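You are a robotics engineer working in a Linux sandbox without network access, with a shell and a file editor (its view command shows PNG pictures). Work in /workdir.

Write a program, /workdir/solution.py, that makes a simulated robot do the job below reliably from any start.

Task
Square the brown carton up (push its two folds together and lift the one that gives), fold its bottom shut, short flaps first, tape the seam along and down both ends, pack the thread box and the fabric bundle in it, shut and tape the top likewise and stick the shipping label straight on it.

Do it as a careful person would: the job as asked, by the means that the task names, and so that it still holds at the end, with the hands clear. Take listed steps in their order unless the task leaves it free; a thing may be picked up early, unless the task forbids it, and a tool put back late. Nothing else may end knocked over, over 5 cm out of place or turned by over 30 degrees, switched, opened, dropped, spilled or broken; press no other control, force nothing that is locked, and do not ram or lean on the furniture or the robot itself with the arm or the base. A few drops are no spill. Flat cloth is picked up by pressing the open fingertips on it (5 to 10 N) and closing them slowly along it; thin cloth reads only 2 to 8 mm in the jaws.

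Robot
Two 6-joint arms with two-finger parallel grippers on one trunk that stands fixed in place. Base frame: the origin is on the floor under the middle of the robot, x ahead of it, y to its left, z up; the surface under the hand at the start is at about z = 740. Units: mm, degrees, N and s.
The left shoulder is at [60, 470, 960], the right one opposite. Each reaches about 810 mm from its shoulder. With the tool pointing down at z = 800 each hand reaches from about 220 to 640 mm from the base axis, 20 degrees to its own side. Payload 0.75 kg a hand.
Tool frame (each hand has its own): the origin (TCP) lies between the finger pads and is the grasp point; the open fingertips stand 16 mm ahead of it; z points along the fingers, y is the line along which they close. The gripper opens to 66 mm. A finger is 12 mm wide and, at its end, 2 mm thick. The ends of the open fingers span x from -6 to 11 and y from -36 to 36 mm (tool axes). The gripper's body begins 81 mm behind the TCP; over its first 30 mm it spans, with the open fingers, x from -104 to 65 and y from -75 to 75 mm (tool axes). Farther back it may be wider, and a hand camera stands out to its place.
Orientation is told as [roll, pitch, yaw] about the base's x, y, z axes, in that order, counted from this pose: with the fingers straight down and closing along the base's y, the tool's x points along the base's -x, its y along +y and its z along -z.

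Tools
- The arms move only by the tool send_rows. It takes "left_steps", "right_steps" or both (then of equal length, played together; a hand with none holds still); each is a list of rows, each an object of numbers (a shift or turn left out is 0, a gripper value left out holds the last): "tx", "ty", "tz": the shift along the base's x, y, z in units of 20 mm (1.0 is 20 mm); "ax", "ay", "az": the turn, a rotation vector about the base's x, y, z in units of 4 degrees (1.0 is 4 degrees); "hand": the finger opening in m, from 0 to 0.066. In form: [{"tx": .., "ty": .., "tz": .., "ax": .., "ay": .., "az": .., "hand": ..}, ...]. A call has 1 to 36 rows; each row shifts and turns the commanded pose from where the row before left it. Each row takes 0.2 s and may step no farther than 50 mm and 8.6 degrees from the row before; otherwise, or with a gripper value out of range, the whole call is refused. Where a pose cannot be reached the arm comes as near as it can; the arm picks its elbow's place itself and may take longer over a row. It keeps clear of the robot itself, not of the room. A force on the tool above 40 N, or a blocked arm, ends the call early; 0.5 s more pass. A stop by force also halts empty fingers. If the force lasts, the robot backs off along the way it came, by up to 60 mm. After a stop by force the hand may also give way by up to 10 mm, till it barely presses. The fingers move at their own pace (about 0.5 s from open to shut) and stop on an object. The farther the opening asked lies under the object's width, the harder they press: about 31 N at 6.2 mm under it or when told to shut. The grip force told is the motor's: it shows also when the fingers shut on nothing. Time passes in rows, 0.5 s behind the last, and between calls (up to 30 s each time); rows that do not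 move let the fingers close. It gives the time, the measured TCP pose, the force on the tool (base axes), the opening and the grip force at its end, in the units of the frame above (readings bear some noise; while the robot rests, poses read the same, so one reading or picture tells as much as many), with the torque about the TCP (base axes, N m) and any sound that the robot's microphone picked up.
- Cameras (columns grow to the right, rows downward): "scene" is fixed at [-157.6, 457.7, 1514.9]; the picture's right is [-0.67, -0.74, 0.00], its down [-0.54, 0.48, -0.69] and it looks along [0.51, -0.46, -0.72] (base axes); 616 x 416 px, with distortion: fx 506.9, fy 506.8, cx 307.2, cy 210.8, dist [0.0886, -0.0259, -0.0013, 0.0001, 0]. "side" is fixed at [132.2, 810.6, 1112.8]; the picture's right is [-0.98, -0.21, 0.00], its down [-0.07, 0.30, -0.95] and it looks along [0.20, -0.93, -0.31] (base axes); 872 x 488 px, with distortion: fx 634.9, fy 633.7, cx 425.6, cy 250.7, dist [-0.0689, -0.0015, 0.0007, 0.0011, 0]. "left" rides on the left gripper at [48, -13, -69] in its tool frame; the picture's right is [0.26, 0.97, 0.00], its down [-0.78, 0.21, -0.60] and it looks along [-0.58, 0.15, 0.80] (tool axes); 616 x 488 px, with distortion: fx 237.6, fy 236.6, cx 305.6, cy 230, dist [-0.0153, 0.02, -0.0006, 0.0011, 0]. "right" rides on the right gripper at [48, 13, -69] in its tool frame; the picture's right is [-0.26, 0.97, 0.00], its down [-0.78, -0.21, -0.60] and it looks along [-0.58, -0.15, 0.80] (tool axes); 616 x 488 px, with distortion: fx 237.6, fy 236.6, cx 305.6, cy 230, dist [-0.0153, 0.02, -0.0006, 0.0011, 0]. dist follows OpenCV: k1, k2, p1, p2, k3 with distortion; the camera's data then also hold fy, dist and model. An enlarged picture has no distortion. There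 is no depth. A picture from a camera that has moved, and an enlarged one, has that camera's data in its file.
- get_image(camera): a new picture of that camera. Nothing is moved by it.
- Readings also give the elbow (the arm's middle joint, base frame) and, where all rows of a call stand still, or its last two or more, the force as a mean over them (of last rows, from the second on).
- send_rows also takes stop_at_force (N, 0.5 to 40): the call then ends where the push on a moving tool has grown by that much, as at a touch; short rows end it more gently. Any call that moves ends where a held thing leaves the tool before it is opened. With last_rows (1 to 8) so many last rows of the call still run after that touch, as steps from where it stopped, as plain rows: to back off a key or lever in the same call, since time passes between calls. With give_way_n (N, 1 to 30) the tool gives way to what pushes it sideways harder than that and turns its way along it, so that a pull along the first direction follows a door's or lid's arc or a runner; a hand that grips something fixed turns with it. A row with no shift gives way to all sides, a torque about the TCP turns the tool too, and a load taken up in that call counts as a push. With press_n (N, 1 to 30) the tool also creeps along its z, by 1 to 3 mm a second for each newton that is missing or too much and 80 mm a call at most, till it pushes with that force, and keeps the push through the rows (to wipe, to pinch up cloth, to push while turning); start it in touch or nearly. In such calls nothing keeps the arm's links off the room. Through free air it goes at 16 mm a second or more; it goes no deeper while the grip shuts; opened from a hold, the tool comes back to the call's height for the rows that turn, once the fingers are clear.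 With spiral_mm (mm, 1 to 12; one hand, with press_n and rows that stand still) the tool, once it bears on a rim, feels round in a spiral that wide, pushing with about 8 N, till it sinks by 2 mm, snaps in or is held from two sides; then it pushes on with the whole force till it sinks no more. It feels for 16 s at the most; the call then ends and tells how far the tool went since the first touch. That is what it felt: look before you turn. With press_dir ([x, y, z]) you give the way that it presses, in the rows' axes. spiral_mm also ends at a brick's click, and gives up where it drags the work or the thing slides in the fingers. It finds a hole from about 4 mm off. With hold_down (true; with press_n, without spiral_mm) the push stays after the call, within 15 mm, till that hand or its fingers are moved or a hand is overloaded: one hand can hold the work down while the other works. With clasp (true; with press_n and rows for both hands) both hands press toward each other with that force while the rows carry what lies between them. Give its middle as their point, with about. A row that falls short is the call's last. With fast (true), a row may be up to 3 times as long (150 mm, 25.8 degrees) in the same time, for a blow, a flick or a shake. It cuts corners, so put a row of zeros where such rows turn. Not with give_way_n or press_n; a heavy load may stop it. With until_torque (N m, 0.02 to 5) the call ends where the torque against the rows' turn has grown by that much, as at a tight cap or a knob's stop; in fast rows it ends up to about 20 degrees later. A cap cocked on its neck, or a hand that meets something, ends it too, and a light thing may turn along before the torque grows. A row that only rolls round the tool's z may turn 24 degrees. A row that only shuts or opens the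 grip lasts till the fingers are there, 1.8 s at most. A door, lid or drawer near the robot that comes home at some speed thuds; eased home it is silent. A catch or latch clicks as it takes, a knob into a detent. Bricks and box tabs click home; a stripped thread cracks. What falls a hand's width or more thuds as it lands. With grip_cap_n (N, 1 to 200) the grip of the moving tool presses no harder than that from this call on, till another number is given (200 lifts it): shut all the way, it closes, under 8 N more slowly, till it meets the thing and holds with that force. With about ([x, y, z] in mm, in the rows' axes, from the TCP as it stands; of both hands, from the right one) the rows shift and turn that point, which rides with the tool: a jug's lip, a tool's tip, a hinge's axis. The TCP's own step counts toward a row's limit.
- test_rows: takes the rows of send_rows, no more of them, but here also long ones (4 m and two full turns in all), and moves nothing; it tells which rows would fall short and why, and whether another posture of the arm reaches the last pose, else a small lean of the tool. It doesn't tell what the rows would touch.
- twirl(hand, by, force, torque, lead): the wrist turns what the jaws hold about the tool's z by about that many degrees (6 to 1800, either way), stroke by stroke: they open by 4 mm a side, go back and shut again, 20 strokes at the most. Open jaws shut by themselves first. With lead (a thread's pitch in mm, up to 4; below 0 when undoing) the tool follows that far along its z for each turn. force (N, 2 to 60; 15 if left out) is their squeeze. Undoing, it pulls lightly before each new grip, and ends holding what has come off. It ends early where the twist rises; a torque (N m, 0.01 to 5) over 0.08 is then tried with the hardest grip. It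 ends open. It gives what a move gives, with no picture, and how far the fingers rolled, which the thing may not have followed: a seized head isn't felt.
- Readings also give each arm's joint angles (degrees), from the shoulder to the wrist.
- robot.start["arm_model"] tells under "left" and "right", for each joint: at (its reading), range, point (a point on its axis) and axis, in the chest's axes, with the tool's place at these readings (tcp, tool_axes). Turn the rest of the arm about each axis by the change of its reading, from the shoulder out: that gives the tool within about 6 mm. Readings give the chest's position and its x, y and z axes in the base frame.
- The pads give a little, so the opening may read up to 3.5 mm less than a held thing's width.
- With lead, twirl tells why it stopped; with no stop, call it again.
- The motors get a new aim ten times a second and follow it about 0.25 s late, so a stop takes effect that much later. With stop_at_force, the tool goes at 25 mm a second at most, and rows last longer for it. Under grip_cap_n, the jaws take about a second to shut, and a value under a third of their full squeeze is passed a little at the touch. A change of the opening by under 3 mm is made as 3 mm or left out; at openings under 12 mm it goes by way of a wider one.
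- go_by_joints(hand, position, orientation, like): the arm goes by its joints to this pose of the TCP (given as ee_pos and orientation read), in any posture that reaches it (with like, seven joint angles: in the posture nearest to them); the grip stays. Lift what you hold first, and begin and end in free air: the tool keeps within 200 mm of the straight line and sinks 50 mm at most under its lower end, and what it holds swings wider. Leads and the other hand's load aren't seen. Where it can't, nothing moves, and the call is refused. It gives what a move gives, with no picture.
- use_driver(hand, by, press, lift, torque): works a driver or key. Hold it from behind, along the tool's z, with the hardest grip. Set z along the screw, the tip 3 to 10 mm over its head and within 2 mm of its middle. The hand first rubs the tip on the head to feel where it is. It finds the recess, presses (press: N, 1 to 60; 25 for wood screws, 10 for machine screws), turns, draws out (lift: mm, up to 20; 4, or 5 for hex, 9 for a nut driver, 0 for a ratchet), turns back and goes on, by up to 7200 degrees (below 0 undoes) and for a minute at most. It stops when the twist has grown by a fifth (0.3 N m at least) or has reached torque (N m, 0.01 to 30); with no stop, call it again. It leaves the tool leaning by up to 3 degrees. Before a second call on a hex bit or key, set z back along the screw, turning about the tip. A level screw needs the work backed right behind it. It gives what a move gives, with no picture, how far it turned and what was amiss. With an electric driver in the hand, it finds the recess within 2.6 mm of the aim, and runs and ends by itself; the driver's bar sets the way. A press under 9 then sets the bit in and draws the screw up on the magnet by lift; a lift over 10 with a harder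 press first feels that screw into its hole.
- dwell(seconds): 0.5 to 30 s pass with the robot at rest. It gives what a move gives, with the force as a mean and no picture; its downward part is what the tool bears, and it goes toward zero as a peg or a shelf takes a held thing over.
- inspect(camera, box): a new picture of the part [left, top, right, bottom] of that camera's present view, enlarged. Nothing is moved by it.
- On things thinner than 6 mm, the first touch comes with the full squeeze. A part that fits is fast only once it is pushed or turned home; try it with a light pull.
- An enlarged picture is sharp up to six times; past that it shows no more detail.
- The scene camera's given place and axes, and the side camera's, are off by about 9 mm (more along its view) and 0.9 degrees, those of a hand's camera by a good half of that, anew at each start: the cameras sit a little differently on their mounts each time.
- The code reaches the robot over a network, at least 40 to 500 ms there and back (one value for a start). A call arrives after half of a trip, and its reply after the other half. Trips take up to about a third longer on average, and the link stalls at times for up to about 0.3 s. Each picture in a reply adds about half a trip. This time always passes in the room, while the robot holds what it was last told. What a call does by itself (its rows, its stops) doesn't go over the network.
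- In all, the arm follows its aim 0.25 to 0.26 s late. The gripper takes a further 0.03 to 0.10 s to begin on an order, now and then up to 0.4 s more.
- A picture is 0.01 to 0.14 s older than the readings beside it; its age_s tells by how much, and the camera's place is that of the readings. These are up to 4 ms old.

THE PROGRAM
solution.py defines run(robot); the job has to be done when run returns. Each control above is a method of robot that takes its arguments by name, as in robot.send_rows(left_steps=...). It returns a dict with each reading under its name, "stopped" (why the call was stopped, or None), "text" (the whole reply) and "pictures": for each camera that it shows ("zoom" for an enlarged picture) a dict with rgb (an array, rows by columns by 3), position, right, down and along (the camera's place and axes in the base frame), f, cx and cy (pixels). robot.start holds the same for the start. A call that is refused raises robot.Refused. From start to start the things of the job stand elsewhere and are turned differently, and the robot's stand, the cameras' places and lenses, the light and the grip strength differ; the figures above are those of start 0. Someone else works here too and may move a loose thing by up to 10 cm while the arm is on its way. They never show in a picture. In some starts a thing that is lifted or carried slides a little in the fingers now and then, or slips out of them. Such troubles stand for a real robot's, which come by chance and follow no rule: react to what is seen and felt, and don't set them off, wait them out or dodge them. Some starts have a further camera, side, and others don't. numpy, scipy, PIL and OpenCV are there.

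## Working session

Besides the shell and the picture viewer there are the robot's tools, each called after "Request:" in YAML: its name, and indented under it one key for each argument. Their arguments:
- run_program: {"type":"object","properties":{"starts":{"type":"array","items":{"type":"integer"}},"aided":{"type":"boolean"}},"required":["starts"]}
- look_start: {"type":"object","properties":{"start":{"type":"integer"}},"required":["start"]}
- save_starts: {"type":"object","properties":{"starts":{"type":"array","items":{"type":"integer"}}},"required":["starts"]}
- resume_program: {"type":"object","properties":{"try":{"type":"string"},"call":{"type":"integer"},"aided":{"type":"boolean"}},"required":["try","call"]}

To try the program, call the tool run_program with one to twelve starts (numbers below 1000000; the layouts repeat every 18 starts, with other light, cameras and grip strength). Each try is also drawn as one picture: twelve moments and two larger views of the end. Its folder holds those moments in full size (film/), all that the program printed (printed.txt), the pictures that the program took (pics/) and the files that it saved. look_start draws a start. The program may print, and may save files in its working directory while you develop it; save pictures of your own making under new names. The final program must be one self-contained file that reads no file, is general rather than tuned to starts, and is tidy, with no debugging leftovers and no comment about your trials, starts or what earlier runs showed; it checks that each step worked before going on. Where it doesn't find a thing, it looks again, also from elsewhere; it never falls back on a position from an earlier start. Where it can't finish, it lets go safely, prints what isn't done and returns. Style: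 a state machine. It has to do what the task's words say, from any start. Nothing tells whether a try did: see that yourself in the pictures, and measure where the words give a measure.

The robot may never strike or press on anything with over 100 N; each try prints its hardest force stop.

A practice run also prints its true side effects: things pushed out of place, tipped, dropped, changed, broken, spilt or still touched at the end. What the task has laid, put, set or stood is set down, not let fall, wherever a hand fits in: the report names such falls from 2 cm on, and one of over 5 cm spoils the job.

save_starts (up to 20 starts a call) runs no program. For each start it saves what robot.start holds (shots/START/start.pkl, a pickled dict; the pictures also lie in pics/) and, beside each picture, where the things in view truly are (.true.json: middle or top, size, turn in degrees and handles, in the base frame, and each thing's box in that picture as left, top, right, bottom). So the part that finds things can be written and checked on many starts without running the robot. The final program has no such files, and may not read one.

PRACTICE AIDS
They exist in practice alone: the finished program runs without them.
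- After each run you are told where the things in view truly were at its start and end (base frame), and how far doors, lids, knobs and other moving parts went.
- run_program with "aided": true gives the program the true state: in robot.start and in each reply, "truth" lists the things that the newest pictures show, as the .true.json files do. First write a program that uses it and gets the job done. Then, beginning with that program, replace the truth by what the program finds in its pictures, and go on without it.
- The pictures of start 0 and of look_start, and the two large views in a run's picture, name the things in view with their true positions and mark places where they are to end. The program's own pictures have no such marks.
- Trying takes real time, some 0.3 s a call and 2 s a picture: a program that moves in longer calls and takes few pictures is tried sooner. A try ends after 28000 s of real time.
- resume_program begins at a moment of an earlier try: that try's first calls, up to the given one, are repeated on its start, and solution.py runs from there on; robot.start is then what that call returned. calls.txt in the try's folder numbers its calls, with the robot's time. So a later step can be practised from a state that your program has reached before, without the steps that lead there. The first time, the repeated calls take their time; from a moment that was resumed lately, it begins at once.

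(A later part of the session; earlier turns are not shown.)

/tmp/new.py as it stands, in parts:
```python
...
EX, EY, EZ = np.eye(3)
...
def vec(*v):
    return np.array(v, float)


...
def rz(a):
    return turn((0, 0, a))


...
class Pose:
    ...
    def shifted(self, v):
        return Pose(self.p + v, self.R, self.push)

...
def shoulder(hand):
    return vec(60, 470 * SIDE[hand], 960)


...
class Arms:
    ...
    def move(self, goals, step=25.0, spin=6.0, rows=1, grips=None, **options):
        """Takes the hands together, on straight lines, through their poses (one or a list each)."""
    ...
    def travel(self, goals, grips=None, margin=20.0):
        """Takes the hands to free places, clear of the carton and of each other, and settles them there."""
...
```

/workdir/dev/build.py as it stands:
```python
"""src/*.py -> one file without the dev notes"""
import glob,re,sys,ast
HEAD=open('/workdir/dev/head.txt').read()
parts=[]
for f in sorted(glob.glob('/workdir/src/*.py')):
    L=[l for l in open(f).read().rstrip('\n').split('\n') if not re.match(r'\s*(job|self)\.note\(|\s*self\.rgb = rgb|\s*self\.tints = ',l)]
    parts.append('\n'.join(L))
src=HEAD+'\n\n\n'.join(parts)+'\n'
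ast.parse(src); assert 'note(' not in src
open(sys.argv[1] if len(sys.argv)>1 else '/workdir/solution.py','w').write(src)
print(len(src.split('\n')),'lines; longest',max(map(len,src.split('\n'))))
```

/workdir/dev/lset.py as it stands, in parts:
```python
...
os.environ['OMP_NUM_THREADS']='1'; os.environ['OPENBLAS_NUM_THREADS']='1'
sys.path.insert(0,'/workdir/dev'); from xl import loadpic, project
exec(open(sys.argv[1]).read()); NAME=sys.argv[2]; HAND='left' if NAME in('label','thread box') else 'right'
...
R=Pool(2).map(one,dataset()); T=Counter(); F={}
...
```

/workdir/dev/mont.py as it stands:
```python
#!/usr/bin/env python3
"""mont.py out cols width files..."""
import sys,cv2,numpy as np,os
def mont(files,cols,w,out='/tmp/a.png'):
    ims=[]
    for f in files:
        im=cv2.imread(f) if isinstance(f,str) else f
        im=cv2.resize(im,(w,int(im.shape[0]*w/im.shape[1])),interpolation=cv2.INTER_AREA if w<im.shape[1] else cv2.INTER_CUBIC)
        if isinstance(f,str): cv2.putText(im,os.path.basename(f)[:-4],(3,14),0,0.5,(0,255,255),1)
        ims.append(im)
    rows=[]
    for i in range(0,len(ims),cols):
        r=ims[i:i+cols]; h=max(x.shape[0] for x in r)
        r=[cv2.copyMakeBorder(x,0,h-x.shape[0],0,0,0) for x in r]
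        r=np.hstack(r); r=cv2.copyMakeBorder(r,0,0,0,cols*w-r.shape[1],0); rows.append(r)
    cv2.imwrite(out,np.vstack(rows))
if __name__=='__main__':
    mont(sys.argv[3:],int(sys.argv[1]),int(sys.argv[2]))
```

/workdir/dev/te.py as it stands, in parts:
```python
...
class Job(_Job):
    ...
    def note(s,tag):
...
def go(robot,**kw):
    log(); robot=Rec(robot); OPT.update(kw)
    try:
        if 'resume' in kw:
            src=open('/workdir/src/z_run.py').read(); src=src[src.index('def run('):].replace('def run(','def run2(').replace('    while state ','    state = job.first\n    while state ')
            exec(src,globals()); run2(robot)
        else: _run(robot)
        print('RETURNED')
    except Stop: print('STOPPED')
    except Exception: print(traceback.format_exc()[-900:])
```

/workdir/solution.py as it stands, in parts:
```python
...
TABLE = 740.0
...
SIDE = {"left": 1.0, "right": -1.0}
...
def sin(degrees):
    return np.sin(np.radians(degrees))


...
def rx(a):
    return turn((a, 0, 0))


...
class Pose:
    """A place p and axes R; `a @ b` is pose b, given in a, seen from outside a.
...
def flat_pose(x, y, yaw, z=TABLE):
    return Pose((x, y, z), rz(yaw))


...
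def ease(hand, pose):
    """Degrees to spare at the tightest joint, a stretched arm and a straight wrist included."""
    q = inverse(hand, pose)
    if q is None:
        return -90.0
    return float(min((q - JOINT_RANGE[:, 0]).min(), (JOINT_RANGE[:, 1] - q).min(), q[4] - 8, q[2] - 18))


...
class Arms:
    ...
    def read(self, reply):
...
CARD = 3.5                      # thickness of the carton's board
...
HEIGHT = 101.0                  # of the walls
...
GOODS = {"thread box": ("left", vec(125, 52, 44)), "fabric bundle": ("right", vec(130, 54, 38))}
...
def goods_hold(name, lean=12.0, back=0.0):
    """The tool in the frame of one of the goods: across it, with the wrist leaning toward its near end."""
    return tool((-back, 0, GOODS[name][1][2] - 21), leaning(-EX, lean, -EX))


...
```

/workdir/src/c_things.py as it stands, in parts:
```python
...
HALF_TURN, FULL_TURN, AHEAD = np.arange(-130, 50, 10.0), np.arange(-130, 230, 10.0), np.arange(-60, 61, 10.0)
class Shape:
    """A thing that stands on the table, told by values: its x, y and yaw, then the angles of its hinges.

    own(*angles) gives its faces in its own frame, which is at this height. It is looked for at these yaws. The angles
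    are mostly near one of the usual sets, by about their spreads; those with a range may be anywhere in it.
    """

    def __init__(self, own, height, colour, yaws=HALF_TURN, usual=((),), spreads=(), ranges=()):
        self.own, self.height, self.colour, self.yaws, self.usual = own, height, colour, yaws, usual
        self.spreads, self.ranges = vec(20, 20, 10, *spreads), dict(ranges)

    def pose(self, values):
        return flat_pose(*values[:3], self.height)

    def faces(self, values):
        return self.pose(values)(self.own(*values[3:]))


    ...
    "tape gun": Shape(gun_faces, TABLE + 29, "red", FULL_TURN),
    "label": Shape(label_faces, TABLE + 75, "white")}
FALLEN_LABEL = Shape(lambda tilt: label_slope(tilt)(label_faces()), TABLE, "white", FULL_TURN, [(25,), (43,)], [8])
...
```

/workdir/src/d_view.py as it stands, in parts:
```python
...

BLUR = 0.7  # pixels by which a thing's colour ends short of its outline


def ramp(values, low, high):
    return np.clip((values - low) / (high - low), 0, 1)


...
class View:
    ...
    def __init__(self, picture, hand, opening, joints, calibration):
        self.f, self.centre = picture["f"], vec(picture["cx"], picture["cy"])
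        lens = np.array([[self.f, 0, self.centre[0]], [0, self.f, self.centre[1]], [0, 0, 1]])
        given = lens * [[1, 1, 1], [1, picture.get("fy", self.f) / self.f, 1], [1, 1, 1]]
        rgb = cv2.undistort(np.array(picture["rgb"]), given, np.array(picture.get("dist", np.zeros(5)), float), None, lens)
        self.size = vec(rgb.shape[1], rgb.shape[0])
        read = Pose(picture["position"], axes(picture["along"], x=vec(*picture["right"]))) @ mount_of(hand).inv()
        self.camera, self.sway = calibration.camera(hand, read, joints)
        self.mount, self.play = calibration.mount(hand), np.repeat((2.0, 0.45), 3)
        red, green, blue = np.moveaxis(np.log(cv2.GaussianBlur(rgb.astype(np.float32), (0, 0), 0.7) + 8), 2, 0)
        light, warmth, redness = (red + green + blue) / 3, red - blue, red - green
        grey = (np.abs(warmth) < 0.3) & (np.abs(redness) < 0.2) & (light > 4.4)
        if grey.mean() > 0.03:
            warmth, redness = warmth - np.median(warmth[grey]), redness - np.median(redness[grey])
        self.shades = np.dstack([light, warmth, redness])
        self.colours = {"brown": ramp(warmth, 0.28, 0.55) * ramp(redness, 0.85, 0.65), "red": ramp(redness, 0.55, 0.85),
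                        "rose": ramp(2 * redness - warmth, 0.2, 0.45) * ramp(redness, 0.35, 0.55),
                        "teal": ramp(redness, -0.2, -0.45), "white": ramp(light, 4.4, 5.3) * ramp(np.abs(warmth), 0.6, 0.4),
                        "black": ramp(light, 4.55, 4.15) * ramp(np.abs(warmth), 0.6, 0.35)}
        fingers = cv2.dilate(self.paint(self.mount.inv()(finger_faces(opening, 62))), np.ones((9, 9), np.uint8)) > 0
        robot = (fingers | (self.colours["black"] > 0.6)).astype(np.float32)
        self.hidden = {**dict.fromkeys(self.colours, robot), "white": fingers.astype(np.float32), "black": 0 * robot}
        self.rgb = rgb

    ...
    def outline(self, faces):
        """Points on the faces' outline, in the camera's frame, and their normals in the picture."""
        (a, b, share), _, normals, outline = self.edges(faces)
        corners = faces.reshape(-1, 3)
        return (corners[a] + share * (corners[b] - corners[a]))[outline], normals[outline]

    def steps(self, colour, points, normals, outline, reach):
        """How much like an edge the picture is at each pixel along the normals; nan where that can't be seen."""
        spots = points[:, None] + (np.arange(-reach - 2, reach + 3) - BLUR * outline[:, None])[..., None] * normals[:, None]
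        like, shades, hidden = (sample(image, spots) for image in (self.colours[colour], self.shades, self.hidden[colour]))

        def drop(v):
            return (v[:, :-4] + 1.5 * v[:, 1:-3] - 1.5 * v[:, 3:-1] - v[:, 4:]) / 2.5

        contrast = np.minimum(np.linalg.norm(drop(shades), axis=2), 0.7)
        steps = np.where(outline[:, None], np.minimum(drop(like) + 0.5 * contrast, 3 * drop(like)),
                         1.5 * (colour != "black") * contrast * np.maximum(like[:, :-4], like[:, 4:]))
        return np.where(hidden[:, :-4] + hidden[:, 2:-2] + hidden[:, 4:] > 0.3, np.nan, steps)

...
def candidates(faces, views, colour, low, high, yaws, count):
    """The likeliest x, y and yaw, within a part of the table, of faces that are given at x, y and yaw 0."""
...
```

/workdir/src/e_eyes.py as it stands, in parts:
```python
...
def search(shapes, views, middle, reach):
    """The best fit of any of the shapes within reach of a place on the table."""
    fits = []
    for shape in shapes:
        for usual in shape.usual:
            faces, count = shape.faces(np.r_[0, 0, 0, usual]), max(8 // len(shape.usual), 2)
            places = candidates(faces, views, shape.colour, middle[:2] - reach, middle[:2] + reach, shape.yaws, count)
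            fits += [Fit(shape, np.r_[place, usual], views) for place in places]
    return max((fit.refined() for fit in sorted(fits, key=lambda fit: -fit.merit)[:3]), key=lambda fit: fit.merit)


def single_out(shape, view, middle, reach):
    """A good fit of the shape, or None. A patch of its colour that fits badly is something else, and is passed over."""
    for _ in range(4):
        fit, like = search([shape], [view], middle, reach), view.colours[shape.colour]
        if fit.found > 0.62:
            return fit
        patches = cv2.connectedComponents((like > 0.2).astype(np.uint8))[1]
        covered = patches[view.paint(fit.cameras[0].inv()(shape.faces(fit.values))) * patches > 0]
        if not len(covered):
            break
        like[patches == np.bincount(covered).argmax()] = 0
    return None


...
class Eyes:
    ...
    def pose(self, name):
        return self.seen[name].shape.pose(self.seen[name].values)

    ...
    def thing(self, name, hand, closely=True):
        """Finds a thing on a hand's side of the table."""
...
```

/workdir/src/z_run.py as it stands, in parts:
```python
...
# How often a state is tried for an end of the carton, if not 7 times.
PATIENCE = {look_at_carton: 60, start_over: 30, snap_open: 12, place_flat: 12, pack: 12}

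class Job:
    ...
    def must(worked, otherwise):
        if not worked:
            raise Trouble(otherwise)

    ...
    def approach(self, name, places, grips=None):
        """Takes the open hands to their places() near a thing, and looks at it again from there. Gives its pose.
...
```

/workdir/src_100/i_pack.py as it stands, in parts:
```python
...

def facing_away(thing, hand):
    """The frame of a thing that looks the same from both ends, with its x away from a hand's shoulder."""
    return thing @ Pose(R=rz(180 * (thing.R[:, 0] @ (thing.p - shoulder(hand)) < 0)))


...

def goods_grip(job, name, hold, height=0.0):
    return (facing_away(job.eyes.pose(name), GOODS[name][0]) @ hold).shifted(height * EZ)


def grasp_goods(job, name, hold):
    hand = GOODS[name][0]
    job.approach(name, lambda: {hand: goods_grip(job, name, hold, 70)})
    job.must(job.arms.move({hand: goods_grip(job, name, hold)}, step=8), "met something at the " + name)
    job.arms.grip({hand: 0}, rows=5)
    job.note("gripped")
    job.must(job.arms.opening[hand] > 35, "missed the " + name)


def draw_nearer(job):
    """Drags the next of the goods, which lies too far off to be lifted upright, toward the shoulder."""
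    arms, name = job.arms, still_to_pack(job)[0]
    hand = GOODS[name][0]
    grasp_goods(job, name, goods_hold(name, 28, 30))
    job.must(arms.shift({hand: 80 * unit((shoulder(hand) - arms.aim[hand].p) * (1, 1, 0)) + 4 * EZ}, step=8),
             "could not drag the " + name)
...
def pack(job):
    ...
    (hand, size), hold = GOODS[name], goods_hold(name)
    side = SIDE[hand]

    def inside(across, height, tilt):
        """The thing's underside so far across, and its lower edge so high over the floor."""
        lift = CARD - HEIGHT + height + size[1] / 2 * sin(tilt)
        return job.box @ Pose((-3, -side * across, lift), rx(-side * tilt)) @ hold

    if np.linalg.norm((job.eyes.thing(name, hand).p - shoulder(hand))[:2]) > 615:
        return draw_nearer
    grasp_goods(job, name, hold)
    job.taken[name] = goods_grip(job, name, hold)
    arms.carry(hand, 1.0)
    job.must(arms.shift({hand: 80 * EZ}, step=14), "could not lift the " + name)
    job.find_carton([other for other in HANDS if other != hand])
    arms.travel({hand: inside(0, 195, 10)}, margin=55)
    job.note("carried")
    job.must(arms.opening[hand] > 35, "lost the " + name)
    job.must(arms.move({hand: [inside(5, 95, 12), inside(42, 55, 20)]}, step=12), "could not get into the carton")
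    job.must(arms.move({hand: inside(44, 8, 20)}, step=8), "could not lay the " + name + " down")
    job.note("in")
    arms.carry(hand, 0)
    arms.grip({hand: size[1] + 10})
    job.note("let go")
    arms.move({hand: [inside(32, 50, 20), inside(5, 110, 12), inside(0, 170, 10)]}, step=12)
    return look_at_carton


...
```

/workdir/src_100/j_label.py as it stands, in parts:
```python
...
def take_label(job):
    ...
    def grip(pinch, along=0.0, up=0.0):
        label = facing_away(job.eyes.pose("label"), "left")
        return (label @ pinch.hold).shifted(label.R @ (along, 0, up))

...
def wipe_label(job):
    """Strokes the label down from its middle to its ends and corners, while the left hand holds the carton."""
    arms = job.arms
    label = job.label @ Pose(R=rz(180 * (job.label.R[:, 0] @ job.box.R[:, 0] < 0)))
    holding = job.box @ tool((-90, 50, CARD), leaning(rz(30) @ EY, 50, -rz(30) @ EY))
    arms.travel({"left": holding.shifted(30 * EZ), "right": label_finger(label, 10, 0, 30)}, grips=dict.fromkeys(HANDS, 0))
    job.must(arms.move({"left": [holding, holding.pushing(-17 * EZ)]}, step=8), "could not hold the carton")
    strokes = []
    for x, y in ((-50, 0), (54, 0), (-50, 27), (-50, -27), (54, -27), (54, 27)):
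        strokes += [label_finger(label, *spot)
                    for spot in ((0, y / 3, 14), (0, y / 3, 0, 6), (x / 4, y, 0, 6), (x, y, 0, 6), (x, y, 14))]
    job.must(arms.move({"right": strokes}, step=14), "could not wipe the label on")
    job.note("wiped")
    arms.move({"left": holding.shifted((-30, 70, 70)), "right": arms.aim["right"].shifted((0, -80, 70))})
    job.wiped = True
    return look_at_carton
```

```bash
cd /workdir && cat > /tmp/p.py <<'E'
exec(open('/workdir/solution.py').read())
np.set_printoptions(suppress=True,linewidth=200,precision=0)
def inside(box,name,hold,across,height,tilt):
    hand,size=GOODS[name]; side=SIDE[hand]
    lift = CARD - HEIGHT + height + size[1] / 2 * sin(tilt)
    return box @ Pose((-3, -side * across, lift), rx(-side * tilt)) @ hold
for x,y,yaw in((409,-40,-25),(415,-45,-25),(420,-50,-25),(440,-40,-10),(440,-50,-24),(402,-30,-4),(450,-70,0)):
    box=flat_pose(x,y,yaw,TABLE+CARD+HEIGHT)
    for name in GOODS:
        print(x,y,yaw,name,[round(ease(GOODS[name][0],inside(box,name,goods_hold(name),*a))) for a in((0,195,10),(0,170,10),(5,110,12),(5,95,12),(42,55,20),(44,8,20))])
E
python3 /tmp/p.py; cat src/g_shut.py
```

```text
409 -40 -25 thread box [13, 21, 24, 24, 20, 16]
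409 -40 -25 fabric bundle [39, 39, 36, 35, 30, 26]
415 -45 -25 thread box [2, 15, 22, 21, 18, 14]
415 -45 -25 fabric bundle [39, 39, 36, 35, 31, 26]
420 -50 -25 thread box [-90, 6, 20, 19, 16, 12]
420 -50 -25 fabric bundle [40, 39, 37, 36, 31, 26]
440 -40 -10 thread box [-90, 1, 19, 18, 15, 11]
440 -40 -10 fabric bundle [37, 36, 34, 33, 29, 24]
440 -50 -24 thread box [-90, -90, 14, 15, 12, 9]
440 -50 -24 fabric bundle [37, 36, 34, 33, 29, 24]
402 -30 -4 thread box [23, 28, 28, 27, 23, 19]
402 -30 -4 fabric bundle [41, 40, 38, 37, 32, 27]
450 -70 0 thread box [-90, -90, -90, -90, -90, -90]
450 -70 0 fabric bundle [41, 40, 38, 37, 32, 27]
# ---------------------------------------------------------------- shutting an end

def work_place(height):
    """Where the standing carton is in easy reach of both hands and of the tape gun."""
    return flat_pose(*((396, -50) if height > TABLE + HEIGHT + FLAP / 2 else (418, -42)), -23, height)


def astray(box, distance, angle):
    """Whether the carton stands farther than that from the work place."""
    return max(box.gap(work_place(box.p[2])) / vec(distance, angle)) > 1


def next_when_standing(job):
    """The state that follows for a standing carton, by how far its upper end is shut."""
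    long, short = [job.flaps[h] for h in HANDS], [job.flaps["near"], job.flaps["far"]]
    if job.gun_home:
        return fetch_gun
    along = job.eyes.seam_taped() if job.end in job.strip_sounded_right else 0
    if job.end not in job.sealed and along > 0.9 and job.strip_sounded_right[job.end] and job.eyes.ends_taped():
        job.sealed.add(job.end)
    if job.end in job.sealed:
        return turn_over if job.end == "bottom" else next_when_sealed(job)
    if along > 0.25 or min(long) > 38:
        return hold_shut if in_gun_reach(job.box) else shift_carton
    if max(long) > 22:
        return fold_long_flaps
    if job.end not in job.splayed or max(long) > -4 or astray(job.box, 40, 13):
        return place_carton
    if job.end == "top" and still_to_pack(job):
        return pack
    return fold_long_flaps if min(short) > 62 else fold_short_flaps


def long_flap_pinch(hand, angle):
    """A hand's hold on the upper edge of the long flap on its side."""
    x, tilt = {"left": (-35, 35), "right": (20, 0)}[hand]
    upright = Pose((x, SIDE[hand] * (HALF[1] + CARD / 2), 57), axes((sin(tilt), 0, -cos(tilt)), x=-EX))
    return flap(hand, angle) @ flap(hand, 0).inv() @ upright


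def place_carton(job):
    """Carries the open carton to the work place by its long flaps and bends them out of the way."""
    arms = job.arms
    splay = {"left": -10, "right": -14}
    holds = {h: long_flap_pinch(h, min(splay[h], job.flaps[h])) for h in HANDS}

    def astride(hand):
        return job.box @ Pose(long_flap_pinch(hand, job.flaps[hand]).p, holds[hand].R)

    box = job.approach("carton", lambda: {h: astride(h).shifted(65 * EZ) for h in HANDS})
    job.must(arms.move({h: [astride(h), box @ holds[h]] for h in HANDS}, step=10), "met something at the long flaps")
    arms.grip(dict.fromkeys(HANDS, 0), rows=5)
    job.note("pinched")
    job.must(min(arms.opening.values()) > 1, "missed a long flap")
    goal = work_place(box.p[2])
    way = [box.toward(goal, s).shifted(12 * EZ) for s in np.linspace(0, 1, 8)] + [goal.shifted(-3 * EZ)]
    job.must(arms.move({h: [p @ holds[h] for p in way] for h in HANDS}, step=14, spin=4), "could not carry the carton")
    job.note("carried")

    def bent(share):
        return {h: goal.shifted(-5 * EZ) @ long_flap_pinch(h, splay[h] + share * out)
                for h, out in (("left", -40), ("right", -56))}

    job.must(arms.move({h: [bent(s)[h] for s in np.linspace(0, 1, 11)] for h in HANDS}), "could not bend the flaps out")
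    job.robot.dwell(seconds=1.5)
    job.note("bent")
    arms.move({h: [bent(s)[h] for s in (0.8, 0.6, 0.4, 0.3)] for h in HANDS})
    arms.grip(dict.fromkeys(HANDS, 50))
    arms.shift({h: -50 * arms.at[h].R[:, 2] + 20 * EZ for h in HANDS})
    job.splayed.add(job.end)
    return look_at_carton


def short_flap_push(hand, angle):
    """Shut fingers on the outer face of a short flap: the left hand's on the near one, the right's on the far."""
    back = np.interp(angle, (105, 135), (0.34, 0.12))
    name, across, lean, roll = {"left": ("near", 5, (back, 0.09), 30), "right": ("far", 30, (-0.1, 0.53), -115)}[hand]
    spot = flap(name, angle)((0, CARD, 60)) + across * EY
    return tool(spot, axes((*lean, -1), x=rz(roll) @ EX), (2, 0, TIP))


def fold_short_flaps(job):
    """Bends both short flaps well past level, so that they stay nearly shut by themselves."""
    arms = job.arms
    first = {"left": job.flaps["near"] - 25, "right": job.flaps["far"] - 25}
    deepest = 138 if job.end == "bottom" else 124
    outside = {h: short_flap_push(h, first[h]) for h in HANDS}
    box = job.approach("carton", lambda: {h: job.box @ outside[h].shifted((0, 40 * SIDE[h], 55)) for h in HANDS},
                       dict.fromkeys(HANDS, 0))
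    job.must(arms.move({h: box @ outside[h] for h in HANDS}, step=14), "met something beside the short flaps")
    arms.move({h: [box @ short_flap_push(h, a) for a in np.linspace(first[h], deepest, 16)] for h in HANDS}, step=11)
    job.robot.dwell(seconds=3)
    job.note("deep")
    arms.move({h: [box @ short_flap_push(h, a) for a in (120, 100, 80, 60)] for h in HANDS}, step=14)
    arms.shift({h: -80 * arms.aim[h].R[:, 2] for h in HANDS})
    return look_at_carton


def right_flap_push(angle, x=55.0):
    """The right hand's shut fingers on the outer face of the right flap."""
    return tool(flap("right", angle)((-x, CARD, 52)), leaning(-EY, 22, -EY))


def astride_seam(angle=90.0):
    """The open left hand with one fingertip on the left flap; once that is shut, the other is on the right one."""
    return tool(flap("left", angle)((-18, CARD, 60 - angle / 8)), leaning(-EX, 58, EX), (-4, -WIDE / 2, TIP))


def fold_long_flaps(job):
    """The right hand holds the short flaps down until the left flap covers them; then the right flap follows."""
    arms = job.arms
    tilt, covered = (80, 75) if job.end == "bottom" else (61, 63)
    uncovered = job.flaps["left"] < 22

    def between(height, aside=0.0):
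        return job.box @ tool((0, 13 - aside, height), leaning(-EY, 22, -EY))

    def edge(angle, back=0.0):
        return job.box @ flap("left", angle) @ Pose((-88 - back, CARD / 2, 52), axes((sin(tilt), 0, -cos(tilt)), x=EZ))

    def outside(height):
        return job.box @ right_flap_push(job.flaps["right"], -25).shifted((0, -50, height))

    box = job.approach("carton", lambda: {"right": between(105, 25) if uncovered else outside(60),
                                          "left": edge(job.flaps["left"], 70).shifted(70 * EZ)})
    first, angles = job.flaps["left"], job.flaps
    job.must(arms.move({"right": between(40) if uncovered else arms.aim["right"], "left": edge(first, 50)}, step=15),
             "met something over the flaps")
    arms.settle(HANDS)
    job.note("above")
    job.must(arms.move({"right": between(-24) if uncovered else arms.aim["right"], "left": edge(first)}, step=7),
             "could not press the short flaps down")
    arms.grip({"left": 0})
    job.note("down")
    job.must(arms.opening["left"] > 1, "missed the left flap")
    job.must(arms.move({"left": [edge(a).shifted(-5 * EZ) for a in np.linspace(first, 55, 12)]}, step=6),
             "the left flap jams")
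    job.note("B55")
    if uncovered:
        arms.grip({"right": 14}, rows=2)
        job.must(arms.move({"right": [between(20, 20), between(115, 45)]}), "the right hand is caught")
    arms.move({"left": [edge(a).shifted(-6 * EZ) for a in (60, covered)], "right": [outside(75), outside(60)]},
              step=15, grips={"right": 0})
    job.note("B75")
    job.must(arms.move({"right": outside(0)}, step=15), "met something beside the right flap")
    way = [box @ right_flap_push(a, np.interp(a, (55, 85), (-25, 55))).shifted(-2 * EZ)
           for a in np.linspace(angles["right"], 85, 14)]
    job.must(arms.move({"right": way + [(box @ right_flap_push(90)).pushing(-8 * EZ)]}, step=12), "the right flap jams")
    job.note("A90")
    arms.grip({"left": 20})
    arms.move({"left": edge(covered, 48).shifted(14 * EZ)}, step=10)
    job.note("left out")
    above = box @ astride_seam(15).shifted(25 * EZ)
    arms.move({"left": [above.shifted(box.R @ (-80, 0, 5)), above]}, step=15, grips={"left": WIDE})
    arms.settle(["left"])
    job.must(arms.move({"left": [box @ astride_seam(a) for a in range(15, 91, 15)]}, step=8), "the left flap jams")
    return hand_over


def hold_shut(job):
    """Puts both hands back on long flaps that have stayed nearly shut."""
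    arms = job.arms
    holds = {"left": astride_seam(), "right": right_flap_push(90)}
    box = job.approach("carton", lambda: {h: (job.box @ holds[h]).shifted(75 * EZ) for h in HANDS}, {"right": 0})
    job.must(arms.move({"left": box @ holds["left"], "right": (box @ holds["right"]).pushing(-8 * EZ)}, step=10),
             "could not press the flaps down")
    return hand_over


def carry_carton(job, goal):
    """Takes two opposite corners of the shut carton between the open fingers, and carries it to the goal."""
    arms = job.arms

    def astride(hand, box, gap=0.0, push=0.0):
        side = SIDE[hand]
        corner, outward = side * vec(-HALF[0] - CARD, HALF[1] + CARD, 0), side * unit((-1, 1, 0))
        hold = tool(corner + (gap - WIDE / 2) * outward - 35 * EZ, leaning(side * EY, 20, outward))
        return (box @ hold).pushing(-push * box.R @ unit(corner))

    box = job.approach("carton", lambda: {h: astride(h, job.box, 25).shifted(85 * EZ) for h in HANDS})
    job.must(arms.move({h: [astride(h, box, 20), astride(h, box), astride(h, box, push=8)] for h in HANDS}, step=10),
             "could not take the carton")
    way = [box.toward(goal, s).shifted(12 * EZ) for s in np.linspace(0, 1, 9)] + [goal.shifted(-3 * EZ)]
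    job.must(arms.move({h: [astride(h, pose, push=8) for pose in way] for h in HANDS}, step=10, spin=3),
             "could not carry the carton")
    job.note("slid")
    arms.move({h: [astride(h, goal), astride(h, goal, 25), astride(h, goal, 25).shifted(70 * EZ)] for h in HANDS}, step=12)


def shift_carton(job):
    """Brings the shut carton back to the work place."""
    carry_carton(job, work_place(job.box.p[2]))
    return look_at_carton


def hand_over(job):
    """Leaves the left hand holding both long flaps shut, and frees the right one."""
    arms, box = job.arms, job.box
    job.must(arms.move({"left": (box @ astride_seam()).pushing(-19 * EZ)}), "could not hold the carton")
    arms.move({"right": box @ right_flap_push(90).shifted((0, -40, 70))})
    job.note("held")
    job.find_carton(["right"])
    off = job.box.inv()(arms.tip("left")) - astride_seam()((0, 0, TIP))
    job.must((np.abs(off) < (28, 20, 14)).all(), "the left hand is not astride the shut seam")
    job.must(in_gun_reach(job.box), "the carton is out of the tape gun's reach")
    return take_gun
```

```bash
cd /workdir && d=runs/103_start231/pics && python3 dev/mont.py 3 420 $d/345_left.png $d/349_left.png $d/371_left.png $d/373_left.png $d/387_left.png $d/390_left.png; sed -n '330,352p' runs/103_start231/calls.txt | tr '\n' ';'
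```

```text
330 566.8 s send_rows;331 569.4 s send_rows;332 570.7 s send_rows;333 572.7 s send_rows;334 573.6 s send_rows;335 577.8 s send_rows;336 578.8 s send_rows;337 579.7 s send_rows;338 579.8 s get_image;339 579.9 s get_image;340 584.6 s send_rows;341 585.5 s send_rows;342 585.6 s get_image;343 589.4 s send_rows;344 590.3 s send_rows;345 590.4 s get_image;346 591.6 s send_rows;347 594.0 s send_rows;348 595.7 s send_rows;349 597.5 s send_rows;350 598.4 s send_rows;351 599.4 s send_rows;352 600.3 s send_rows;
```

View /tmp/a.png

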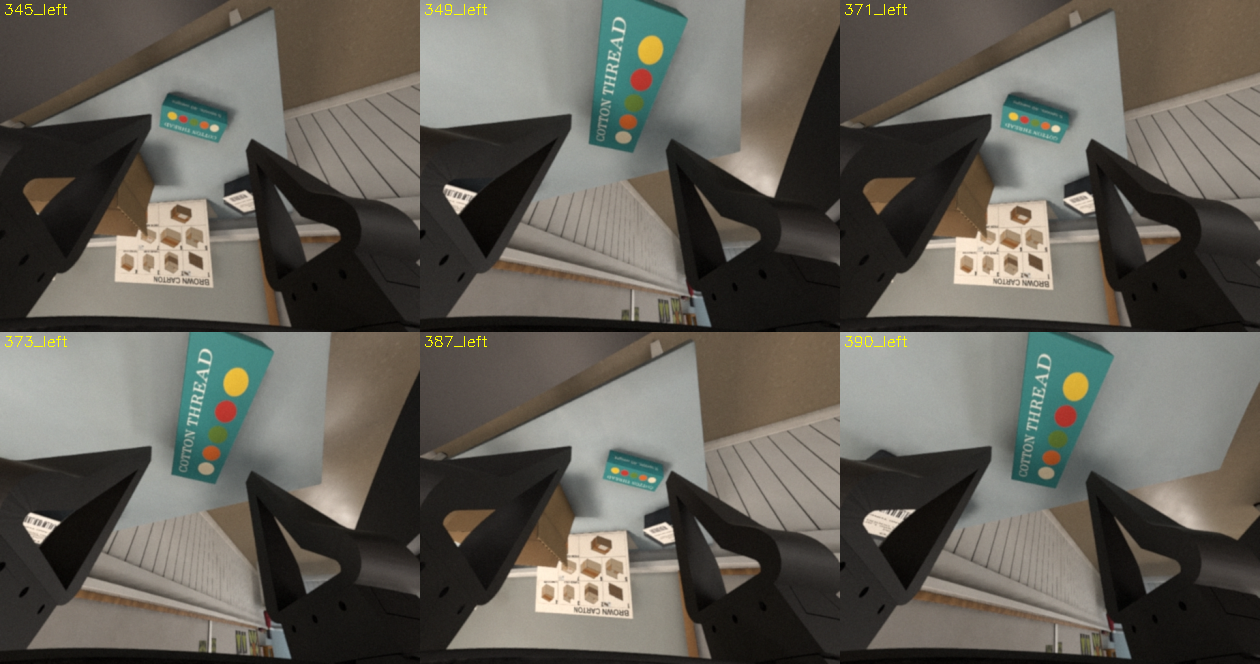

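```bash
cd /workdir && cp -r src src_103 && cat > /tmp/e.py <<'E'
import sys; sys.path.insert(0,'/workdir/dev'); from sub import sub
sub('i_pack.py','''def facing_away(thing, hand):
    """The frame of a thing that looks the same from both ends, with its x away from a hand's shoulder."""
    return thing @ Pose(R=rz(180 * (thing.R[:, 0] @ (thing.p - shoulder(hand)) < 0)))
''','''def facing(thing, direction):
    """The frame of a thing that looks the same from both ends, with its x rather along this direction than against it."""
    return thing @ Pose(R=rz(180 * (thing.R[:, 0] @ direction < 0)))
''')
sub('i_pack.py','''def goods_grip(job, name, hold, height=0.0):
    return (facing_away(job.eyes.pose(name), GOODS[name][0]) @ hold).shifted(height * EZ)


def grasp_goods(job, name, hold):
    hand = GOODS[name][0]
    job.approach(name, lambda: {hand: goods_grip(job, name, hold, 70)})
    job.must(job.arms.move({hand: goods_grip(job, name, hold)}, step=8), "met something at the " + name)
    job.arms.grip({hand: 0}, rows=5)
    job.note("gripped")
    job.must(job.arms.opening[hand] > 35, "missed the " + name)
''','''def grasp_goods(job, name, hold):
    """Takes one of the goods with this hold, and gives the hand's pose."""
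    hand, first = GOODS[name][0], job.eyes.pose(name)
    away = facing(first, first.p - shoulder(hand)).R[:, 0]

    def grip():
        return facing(job.eyes.pose(name), away) @ hold

    job.approach(name, lambda: {hand: grip().shifted(70 * EZ)})
    job.must(job.arms.move({hand: grip()}, step=8), "met something at the " + name)
    job.arms.grip({hand: 0}, rows=5)
    job.note("gripped")
    job.must(job.arms.opening[hand] > 35, "missed the " + name)
    return grip()
''')
sub('i_pack.py','''    if np.linalg.norm((job.eyes.thing(name, hand).p - shoulder(hand))[:2]) > 615:
        return draw_nearer
    grasp_goods(job, name, hold)
    job.taken[name] = goods_grip(job, name, hold)
''','''    if min(ease(hand, inside(0, 195, 22)), ease(hand, inside(44, 8, 20))) < 10:
        return place_carton
    if np.linalg.norm((job.eyes.thing(name, hand).p - shoulder(hand))[:2]) > 615:
        return draw_nearer
    job.taken[name] = grasp_goods(job, name, hold)
''')
sub('i_pack.py','arms.travel({hand: inside(0, 195, 10)}, margin=55)','arms.travel({hand: inside(0, 195, 22)}, margin=55)')
sub('i_pack.py','[inside(5, 95, 12), inside(42, 55, 20)]','[inside(5, 95, 14), inside(42, 55, 20)]')
sub('i_pack.py','[inside(32, 50, 20), inside(5, 110, 12), inside(0, 170, 10)]','[inside(32, 50, 20), inside(5, 110, 14), inside(0, 170, 20)]')
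sub('j_label.py','''label = facing_away(job.eyes.pose("label"), "left")''','''label = facing(job.eyes.pose("label"), job.eyes.pose("label").p - shoulder("left"))''')
sub('j_label.py','''label = job.label @ Pose(R=rz(180 * (job.label.R[:, 0] @ job.box.R[:, 0] < 0)))''','''label = facing(job.label, job.box.R[:, 0])''')
sub('z_run.py','place_flat: 12, pack: 12}','place_flat: 12, pack: 12, put_back: 30}')
sub('d_view.py','''BLUR = 0.7  # pixels by which a thing's colour ends short of its outline

''','')
sub('d_view.py','''        spots = points[:, None] + (np.arange(-reach - 2, reach + 3) - BLUR * outline[:, None])[..., None] * normals[:, None]
''','''        glare = 0.5 if colour == "white" else -0.7  # pixels by which the colour reaches beyond the outline
        spots = points[:, None] + (np.arange(-reach - 2, reach + 3) + glare * outline[:, None])[..., None] * normals[:, None]
''')
sub('e_eyes.py','max(8 // len(shape.usual), 2)','max(8 // len(shape.usual), 3)')
E
python3 /tmp/e.py; grep -n "facing_away\|BLUR\|goods_grip" src/*.py; head -8 src/d_view.py; python3 dev/build.py /tmp/new.py; cat > /tmp/p.py <<'E'
exec(open('/tmp/new.py').read())
def inside(box,name,hold,across,height,tilt):
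    hand,size=GOODS[name]; side=SIDE[hand]
    lift = CARD - HEIGHT + height + size[1] / 2 * sin(tilt)
    return box @ Pose((-3, -side * across, lift), rx(-side * tilt)) @ hold
for x,y,yaw in((418,-42,-23),(409,-40,-25),(420,-50,-25),(425,-55,-25),(440,-40,-10),(440,-50,-24),(430,-60,-23),(441,-75,-23),(402,-30,-4),(385,-20,-36),(400,-75,-36)):
    box=flat_pose(x,y,yaw,TABLE+CARD+HEIGHT)
    print(x,y,yaw,[[round(ease(GOODS[name][0],inside(box,name,goods_hold(name),*a))) for a in((0,195,22),(0,170,20),(5,110,14),(5,95,14),(42,55,20),(44,8,20))] for name in GOODS])
E
python3 /tmp/p.py; python3 dev/lset.py /tmp/new.py label
```

```text
# ---------------------------------------------------------------- fitting faces to pictures


def ramp(values, low, high):
    return np.clip((values - low) / (high - low), 0, 1)


def sample(image, points):
2096 lines; longest 125
418 -42 -23 [[28, 29, 24, 23, 19, 15], [48, 46, 37, 36, 30, 25]]
409 -40 -25 [[31, 30, 25, 25, 20, 16], [48, 46, 38, 37, 30, 26]]
420 -50 -25 [[22, 25, 21, 20, 16, 12], [48, 47, 38, 37, 31, 26]]
425 -55 -25 [[16, 20, 18, 18, 14, 10], [48, 46, 38, 37, 31, 26]]
440 -40 -10 [[26, 27, 21, 20, 15, 11], [45, 43, 35, 34, 29, 24]]
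440 -50 -24 [[11, 16, 16, 16, 12, 9], [47, 44, 36, 35, 29, 24]]
430 -60 -23 [[11, 15, 16, 16, 11, 8], [47, 46, 39, 38, 31, 26]]
441 -75 -23 [[-90, -90, -90, -90, -90, -5], [46, 45, 40, 38, 32, 27]]
402 -30 -4 [[38, 37, 29, 28, 23, 19], [47, 45, 39, 38, 32, 27]]
385 -20 -36 [[36, 35, 32, 31, 27, 22], [46, 44, 35, 34, 28, 23]]
400 -75 -36 [[-4, 9, 15, 15, 12, 9], [48, 47, 43, 41, 35, 29]]
miss 093_208:009 0 ref 0.80 ; miss 097_214:008 0 ref 0.82 ; miss 103_229:007 0 ref 0.78 ; miss 103_229:009 1 ref 0.76 ; miss 103_229:012 2 ref 0.77 ; miss 103_229:014 3 ref 0.81 ; miss 103_229:565 0 ref 0.78 ; miss 103_229:567 1 ref 0.77 ; miss 103_229:569 2 ref 0.77 ; miss 103_230:007 0 ref 0.79 ; miss 103_230:509 0 ref 0.77 ; miss 103_230:512 1 ref 0.76 ; miss 103_230:515 2 ref 0.78 ; miss 103_231:008 0 ref 0.81 ; miss 103_232:008 0 ref 0.82 ; 
[(('hidden', 'wide'), 2), (('miss', 'wide'), 15), (('ok', 'pre'), 38), (('ok', 'wide'), 50), (('ok', 5), 40)]
wide found pct 5/50 [0.74, 0.8] yaw err sd 2.5
5 found pct 5/50 [0.74, 0.88] yaw err sd 1.0
pre found pct 5/50 [0.86, 0.91] yaw err sd 0.7
```

```bash
cd /workdir && sed -i 's/ease(hand, inside(44, 8, 20))) < 10:/ease(hand, inside(44, 8, 20))) < 6:/' src/i_pack.py && sed -i '2,3{/^$/{x;s/^/x/;/xx/{x;d};x}}' src/d_view.py && head -5 src/d_view.py && python3 dev/mont.py 3 420 runs/093_start208/pics/009_left.png runs/097_start214/pics/008_left.png runs/103_start229/pics/007_left.png runs/103_start229/pics/009_left.png runs/103_start229/pics/012_left.png runs/103_start229/pics/014_left.png runs/103_start230/pics/007_left.png runs/103_start231/pics/008_left.png runs/103_start232/pics/008_left.png
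```

```text
# ---------------------------------------------------------------- fitting faces to pictures

def ramp(values, low, high):
    return np.clip((values - low) / (high - low), 0, 1)
```

View /tmp/a.png

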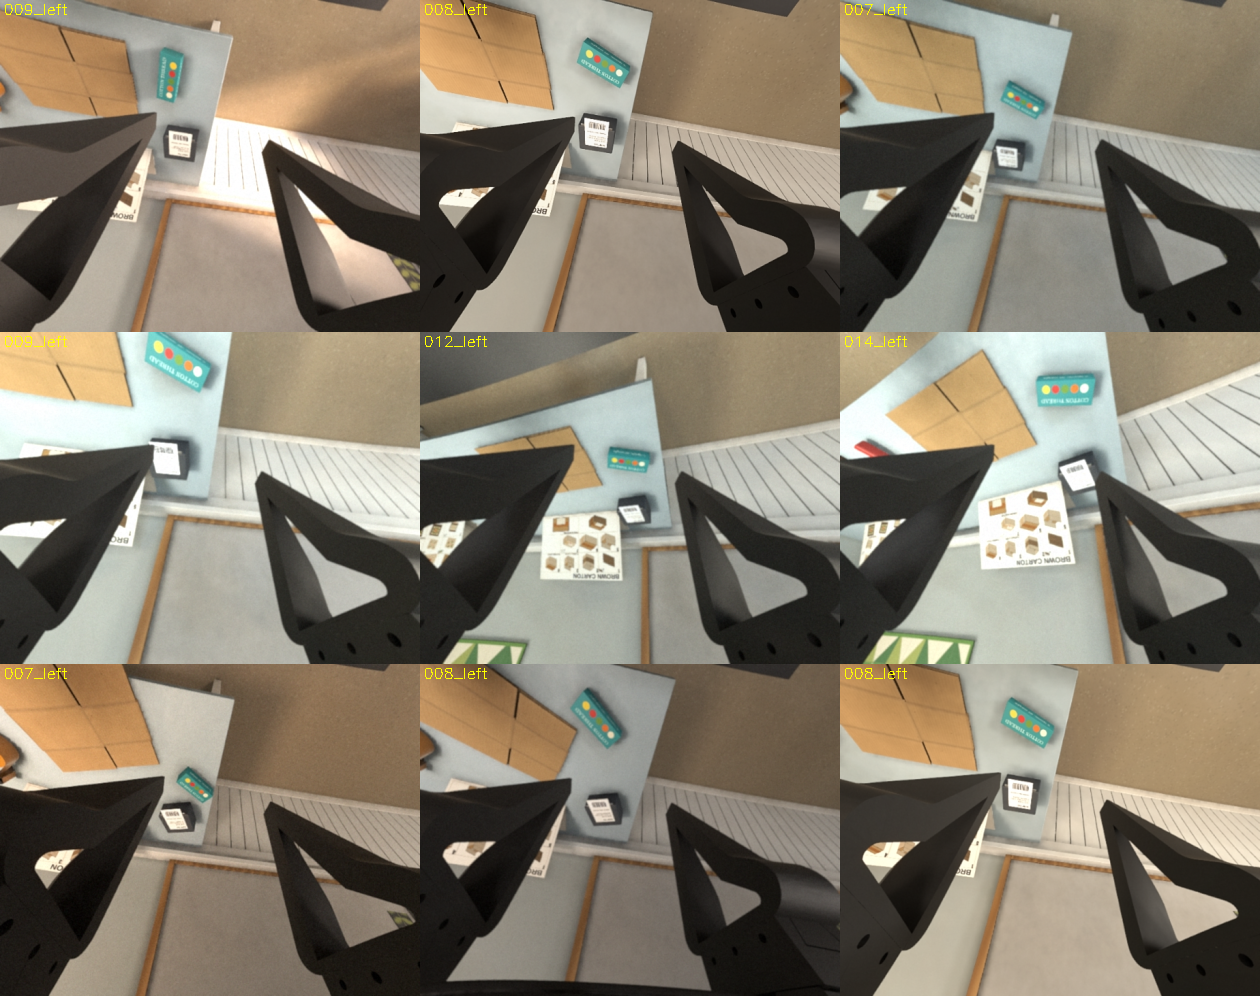

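```bash
cd /workdir && cat > /tmp/e.py <<'E'
import sys; sys.path.insert(0,'/workdir/dev'); from sub import sub
sub('d_view.py','''        self.hidden = {**dict.fromkeys(self.colours, robot), "white": fingers.astype(np.float32), "black": 0 * robot}
''','''        surround = cv2.morphologyEx(np.maximum(light, np.float32(6) * fingers), cv2.MORPH_OPEN, np.ones((61, 61), np.uint8))
        self.colours["white on dark"] = self.colours["white"] * ramp(light - surround, 0.7, 1.1)
        self.hidden = {colour: fingers.astype(np.float32) if "white" in colour else robot * (colour != "black")
                       for colour in self.colours}
''')
sub('c_things.py','''    own(*angles) gives its faces in its own frame, which is at this height. It is looked for at these yaws. The angles
    are mostly near one of the usual sets, by about their spreads; those with a range may be anywhere in it.
    """

    def __init__(self, own, height, colour, yaws=HALF_TURN, usual=((),), spreads=(), ranges=()):
        self.own, self.height, self.colour, self.yaws, self.usual = own, height, colour, yaws, usual
        self.spreads, self.ranges = vec(20, 20, 10, *spreads), dict(ranges)
''','''    own(*angles) gives its faces in its own frame, which is at this height. It is looked for at these yaws, where the
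    picture shows its cue (its colour, if it has no other). The angles are mostly near one of the usual sets, by about
    their spreads; those with a range may be anywhere in it.
    """

    def __init__(self, own, height, colour, yaws=HALF_TURN, usual=((),), spreads=(), ranges=(), cue=None):
        self.own, self.height, self.colour, self.yaws, self.usual = own, height, colour, yaws, usual
        self.spreads, self.ranges, self.cue = vec(20, 20, 10, *spreads), dict(ranges), cue or colour
''')
sub('c_things.py','''Shape(label_faces, TABLE + 75, "white")}''','''Shape(label_faces, TABLE + 75, "white", cue="white on dark")}''')
sub('e_eyes.py','candidates(faces, views, shape.colour,','candidates(faces, views, shape.cue,')
sub('e_eyes.py','view.colours[shape.colour]\n        if fit.found','view.colours[shape.cue]\n        if fit.found')
sub('e_eyes.py','A patch of its colour that fits badly','A patch of its cue that fits badly')
E
python3 /tmp/e.py; python3 dev/build.py /tmp/new.py; time python3 dev/lset.py /tmp/new.py label
```

```text
2099 lines; longest 125

[(('ok', 'pre'), 38), (('ok', 'wide'), 67), (('ok', 5), 40)]
wide found pct 5/50 [0.74, 0.8] yaw err sd 2.8
5 found pct 5/50 [0.75, 0.88] yaw err sd 1.2
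pre found pct 5/50 [0.86, 0.91] yaw err sd 0.7
real	0m23.465s
user	0m41.455s
sys	0m1.691s
```

```bash
cd /workdir && python3 dev/build.py && python3 dev/lint.py solution.py 2>&1 | tail -5; cat runs/103_start234/printed.txt; python3 dev/ends.py '103_*'
```

```text
2099 lines; longest 125
never read: ['_', '__call__', '__init__', '__matmul__', 'run', 'score']
candidates unused {'score'}
undefined: ['trouble']
long: []
fold_long_flaps: the right hand is caught
Done.Traceback (most recent call last):
  File "/workdir/dev/ends.py", line 25, in <module>
    ims.append(crop(left[-1],(425,-40,800),160))
               ~~~~^^^^^^^^^^^^^^^^^^^^^^^^^^^^
  File "/workdir/dev/ends.py", line 7, in crop
    im=cv2.getRectSubPix(p['rgb'],(int(2*s),int(1.7*s)),(float(c[0]),float(c[1])))
cv2.error: OpenCV(4.12.0) /io/opencv/modules/core/src/matrix.cpp:246: error: (-215:Assertion failed) s >= 0 in function 'setSize'
```

View /tmp/a.png

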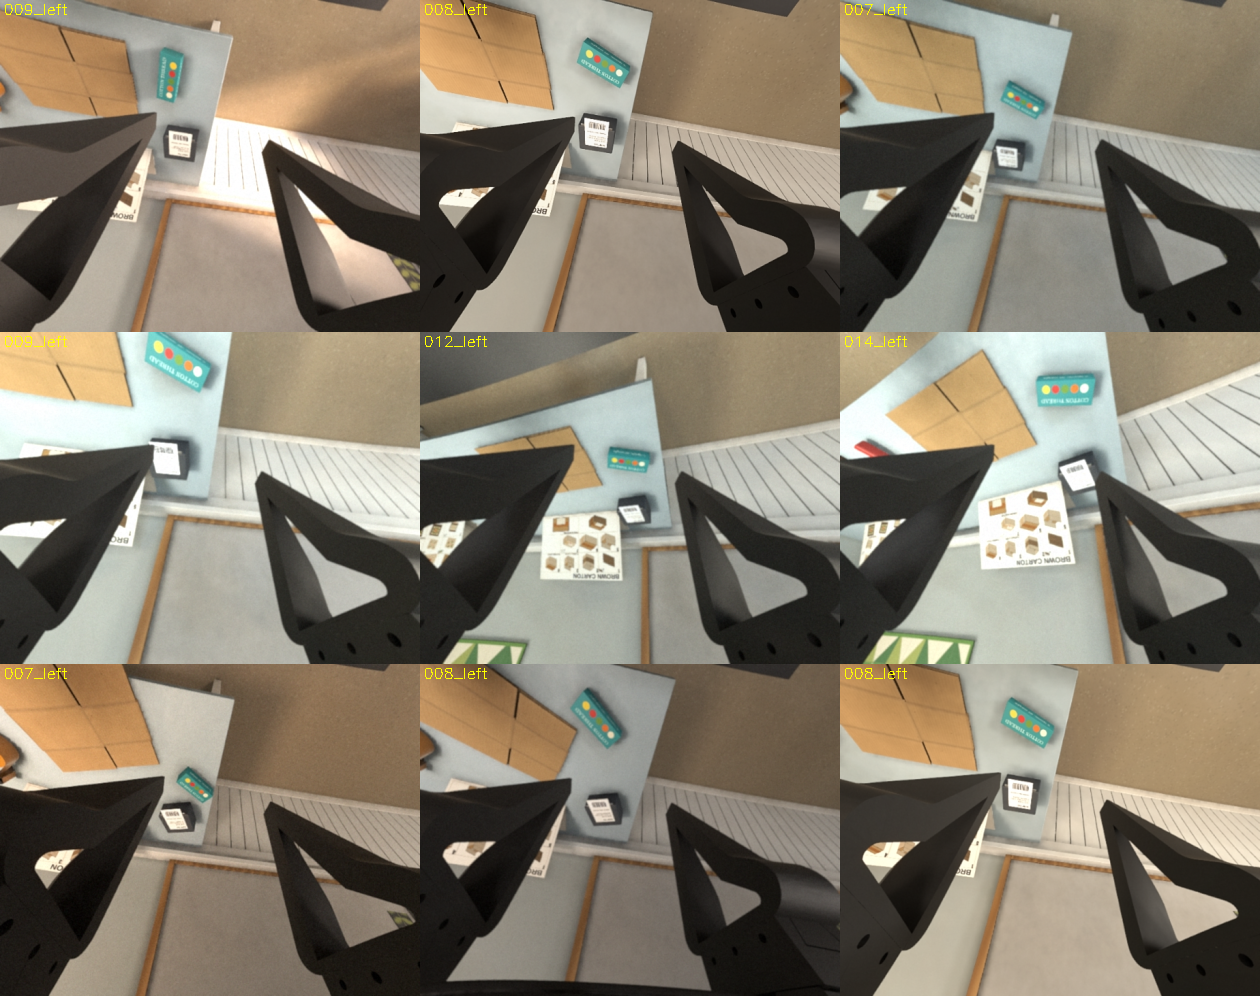

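```bash
cd /workdir && cat dev/ends.py; python3 dev/ends.py '103_start23[0234]'
```

```text
"""ends.py 'glob' : for each unaided try, the near end (last left picture) and the far end (the last far look), enlarged"""
import sys,glob,json,os,re
import numpy as np,cv2
sys.path.insert(0,'/workdir/dev'); from xl import loadpic,project
def crop(f,P,half):
    p=loadpic(f); c=project(p,P)[0]; s=half*p['f']/((np.array(P)-p['position'])@p['along'])
    im=cv2.getRectSubPix(p['rgb'],(int(2*s),int(1.7*s)),(float(c[0]),float(c[1])))
    im=cv2.resize(im,(390,330),interpolation=cv2.INTER_CUBIC)
    im=np.clip(im*(210/np.percentile(im,97)),0,255).astype(np.uint8)
    if p['down'][2]>0: im=np.ascontiguousarray(im[::-1,::-1])
    cv2.putText(im,f.split('/')[-3][4:]+' '+os.path.basename(f)[:-4],(5,20),0,0.6,(255,255,0),2); return im
rows=[]
for d in sorted(sum((glob.glob('/workdir/runs/'+g) for g in sys.argv[1:]),[])):
    fs=sorted(glob.glob(d+'/pics/*.png'),key=lambda f:int(os.path.basename(f).split('_')[0]))
    far=[]
    for f in fs:
        if f.endswith('_right.png'):
            j=json.load(open(f[:-4]+'.json'))
            if j['along'][1]>0.6 and j['position'][0]>480 and j['position'][1]>-380 and 920<j['position'][2]<1030: far.append((f,j))
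    ims=[]
    for f,j in far[-1:]:
        ims.append(crop(f,(505,-80,800),115))
    left=[f for f in fs if f.endswith('_left.png')]
    while len(ims)<1: ims.append(np.zeros((330,390,3),np.uint8))
    ims.append(crop(left[-1],(425,-40,800),160))
    rows.append(np.hstack(ims))
rows+=[0*rows[0]]*(-len(rows)%3)
im=np.vstack([np.hstack(rows[i:i+3]) for i in range(0,len(rows),3)]); cv2.imwrite('/tmp/a.png',cv2.resize(im,None,fx=0.7,fy=0.7,interpolation=cv2.INTER_AREA)[:,:,::-1])
```

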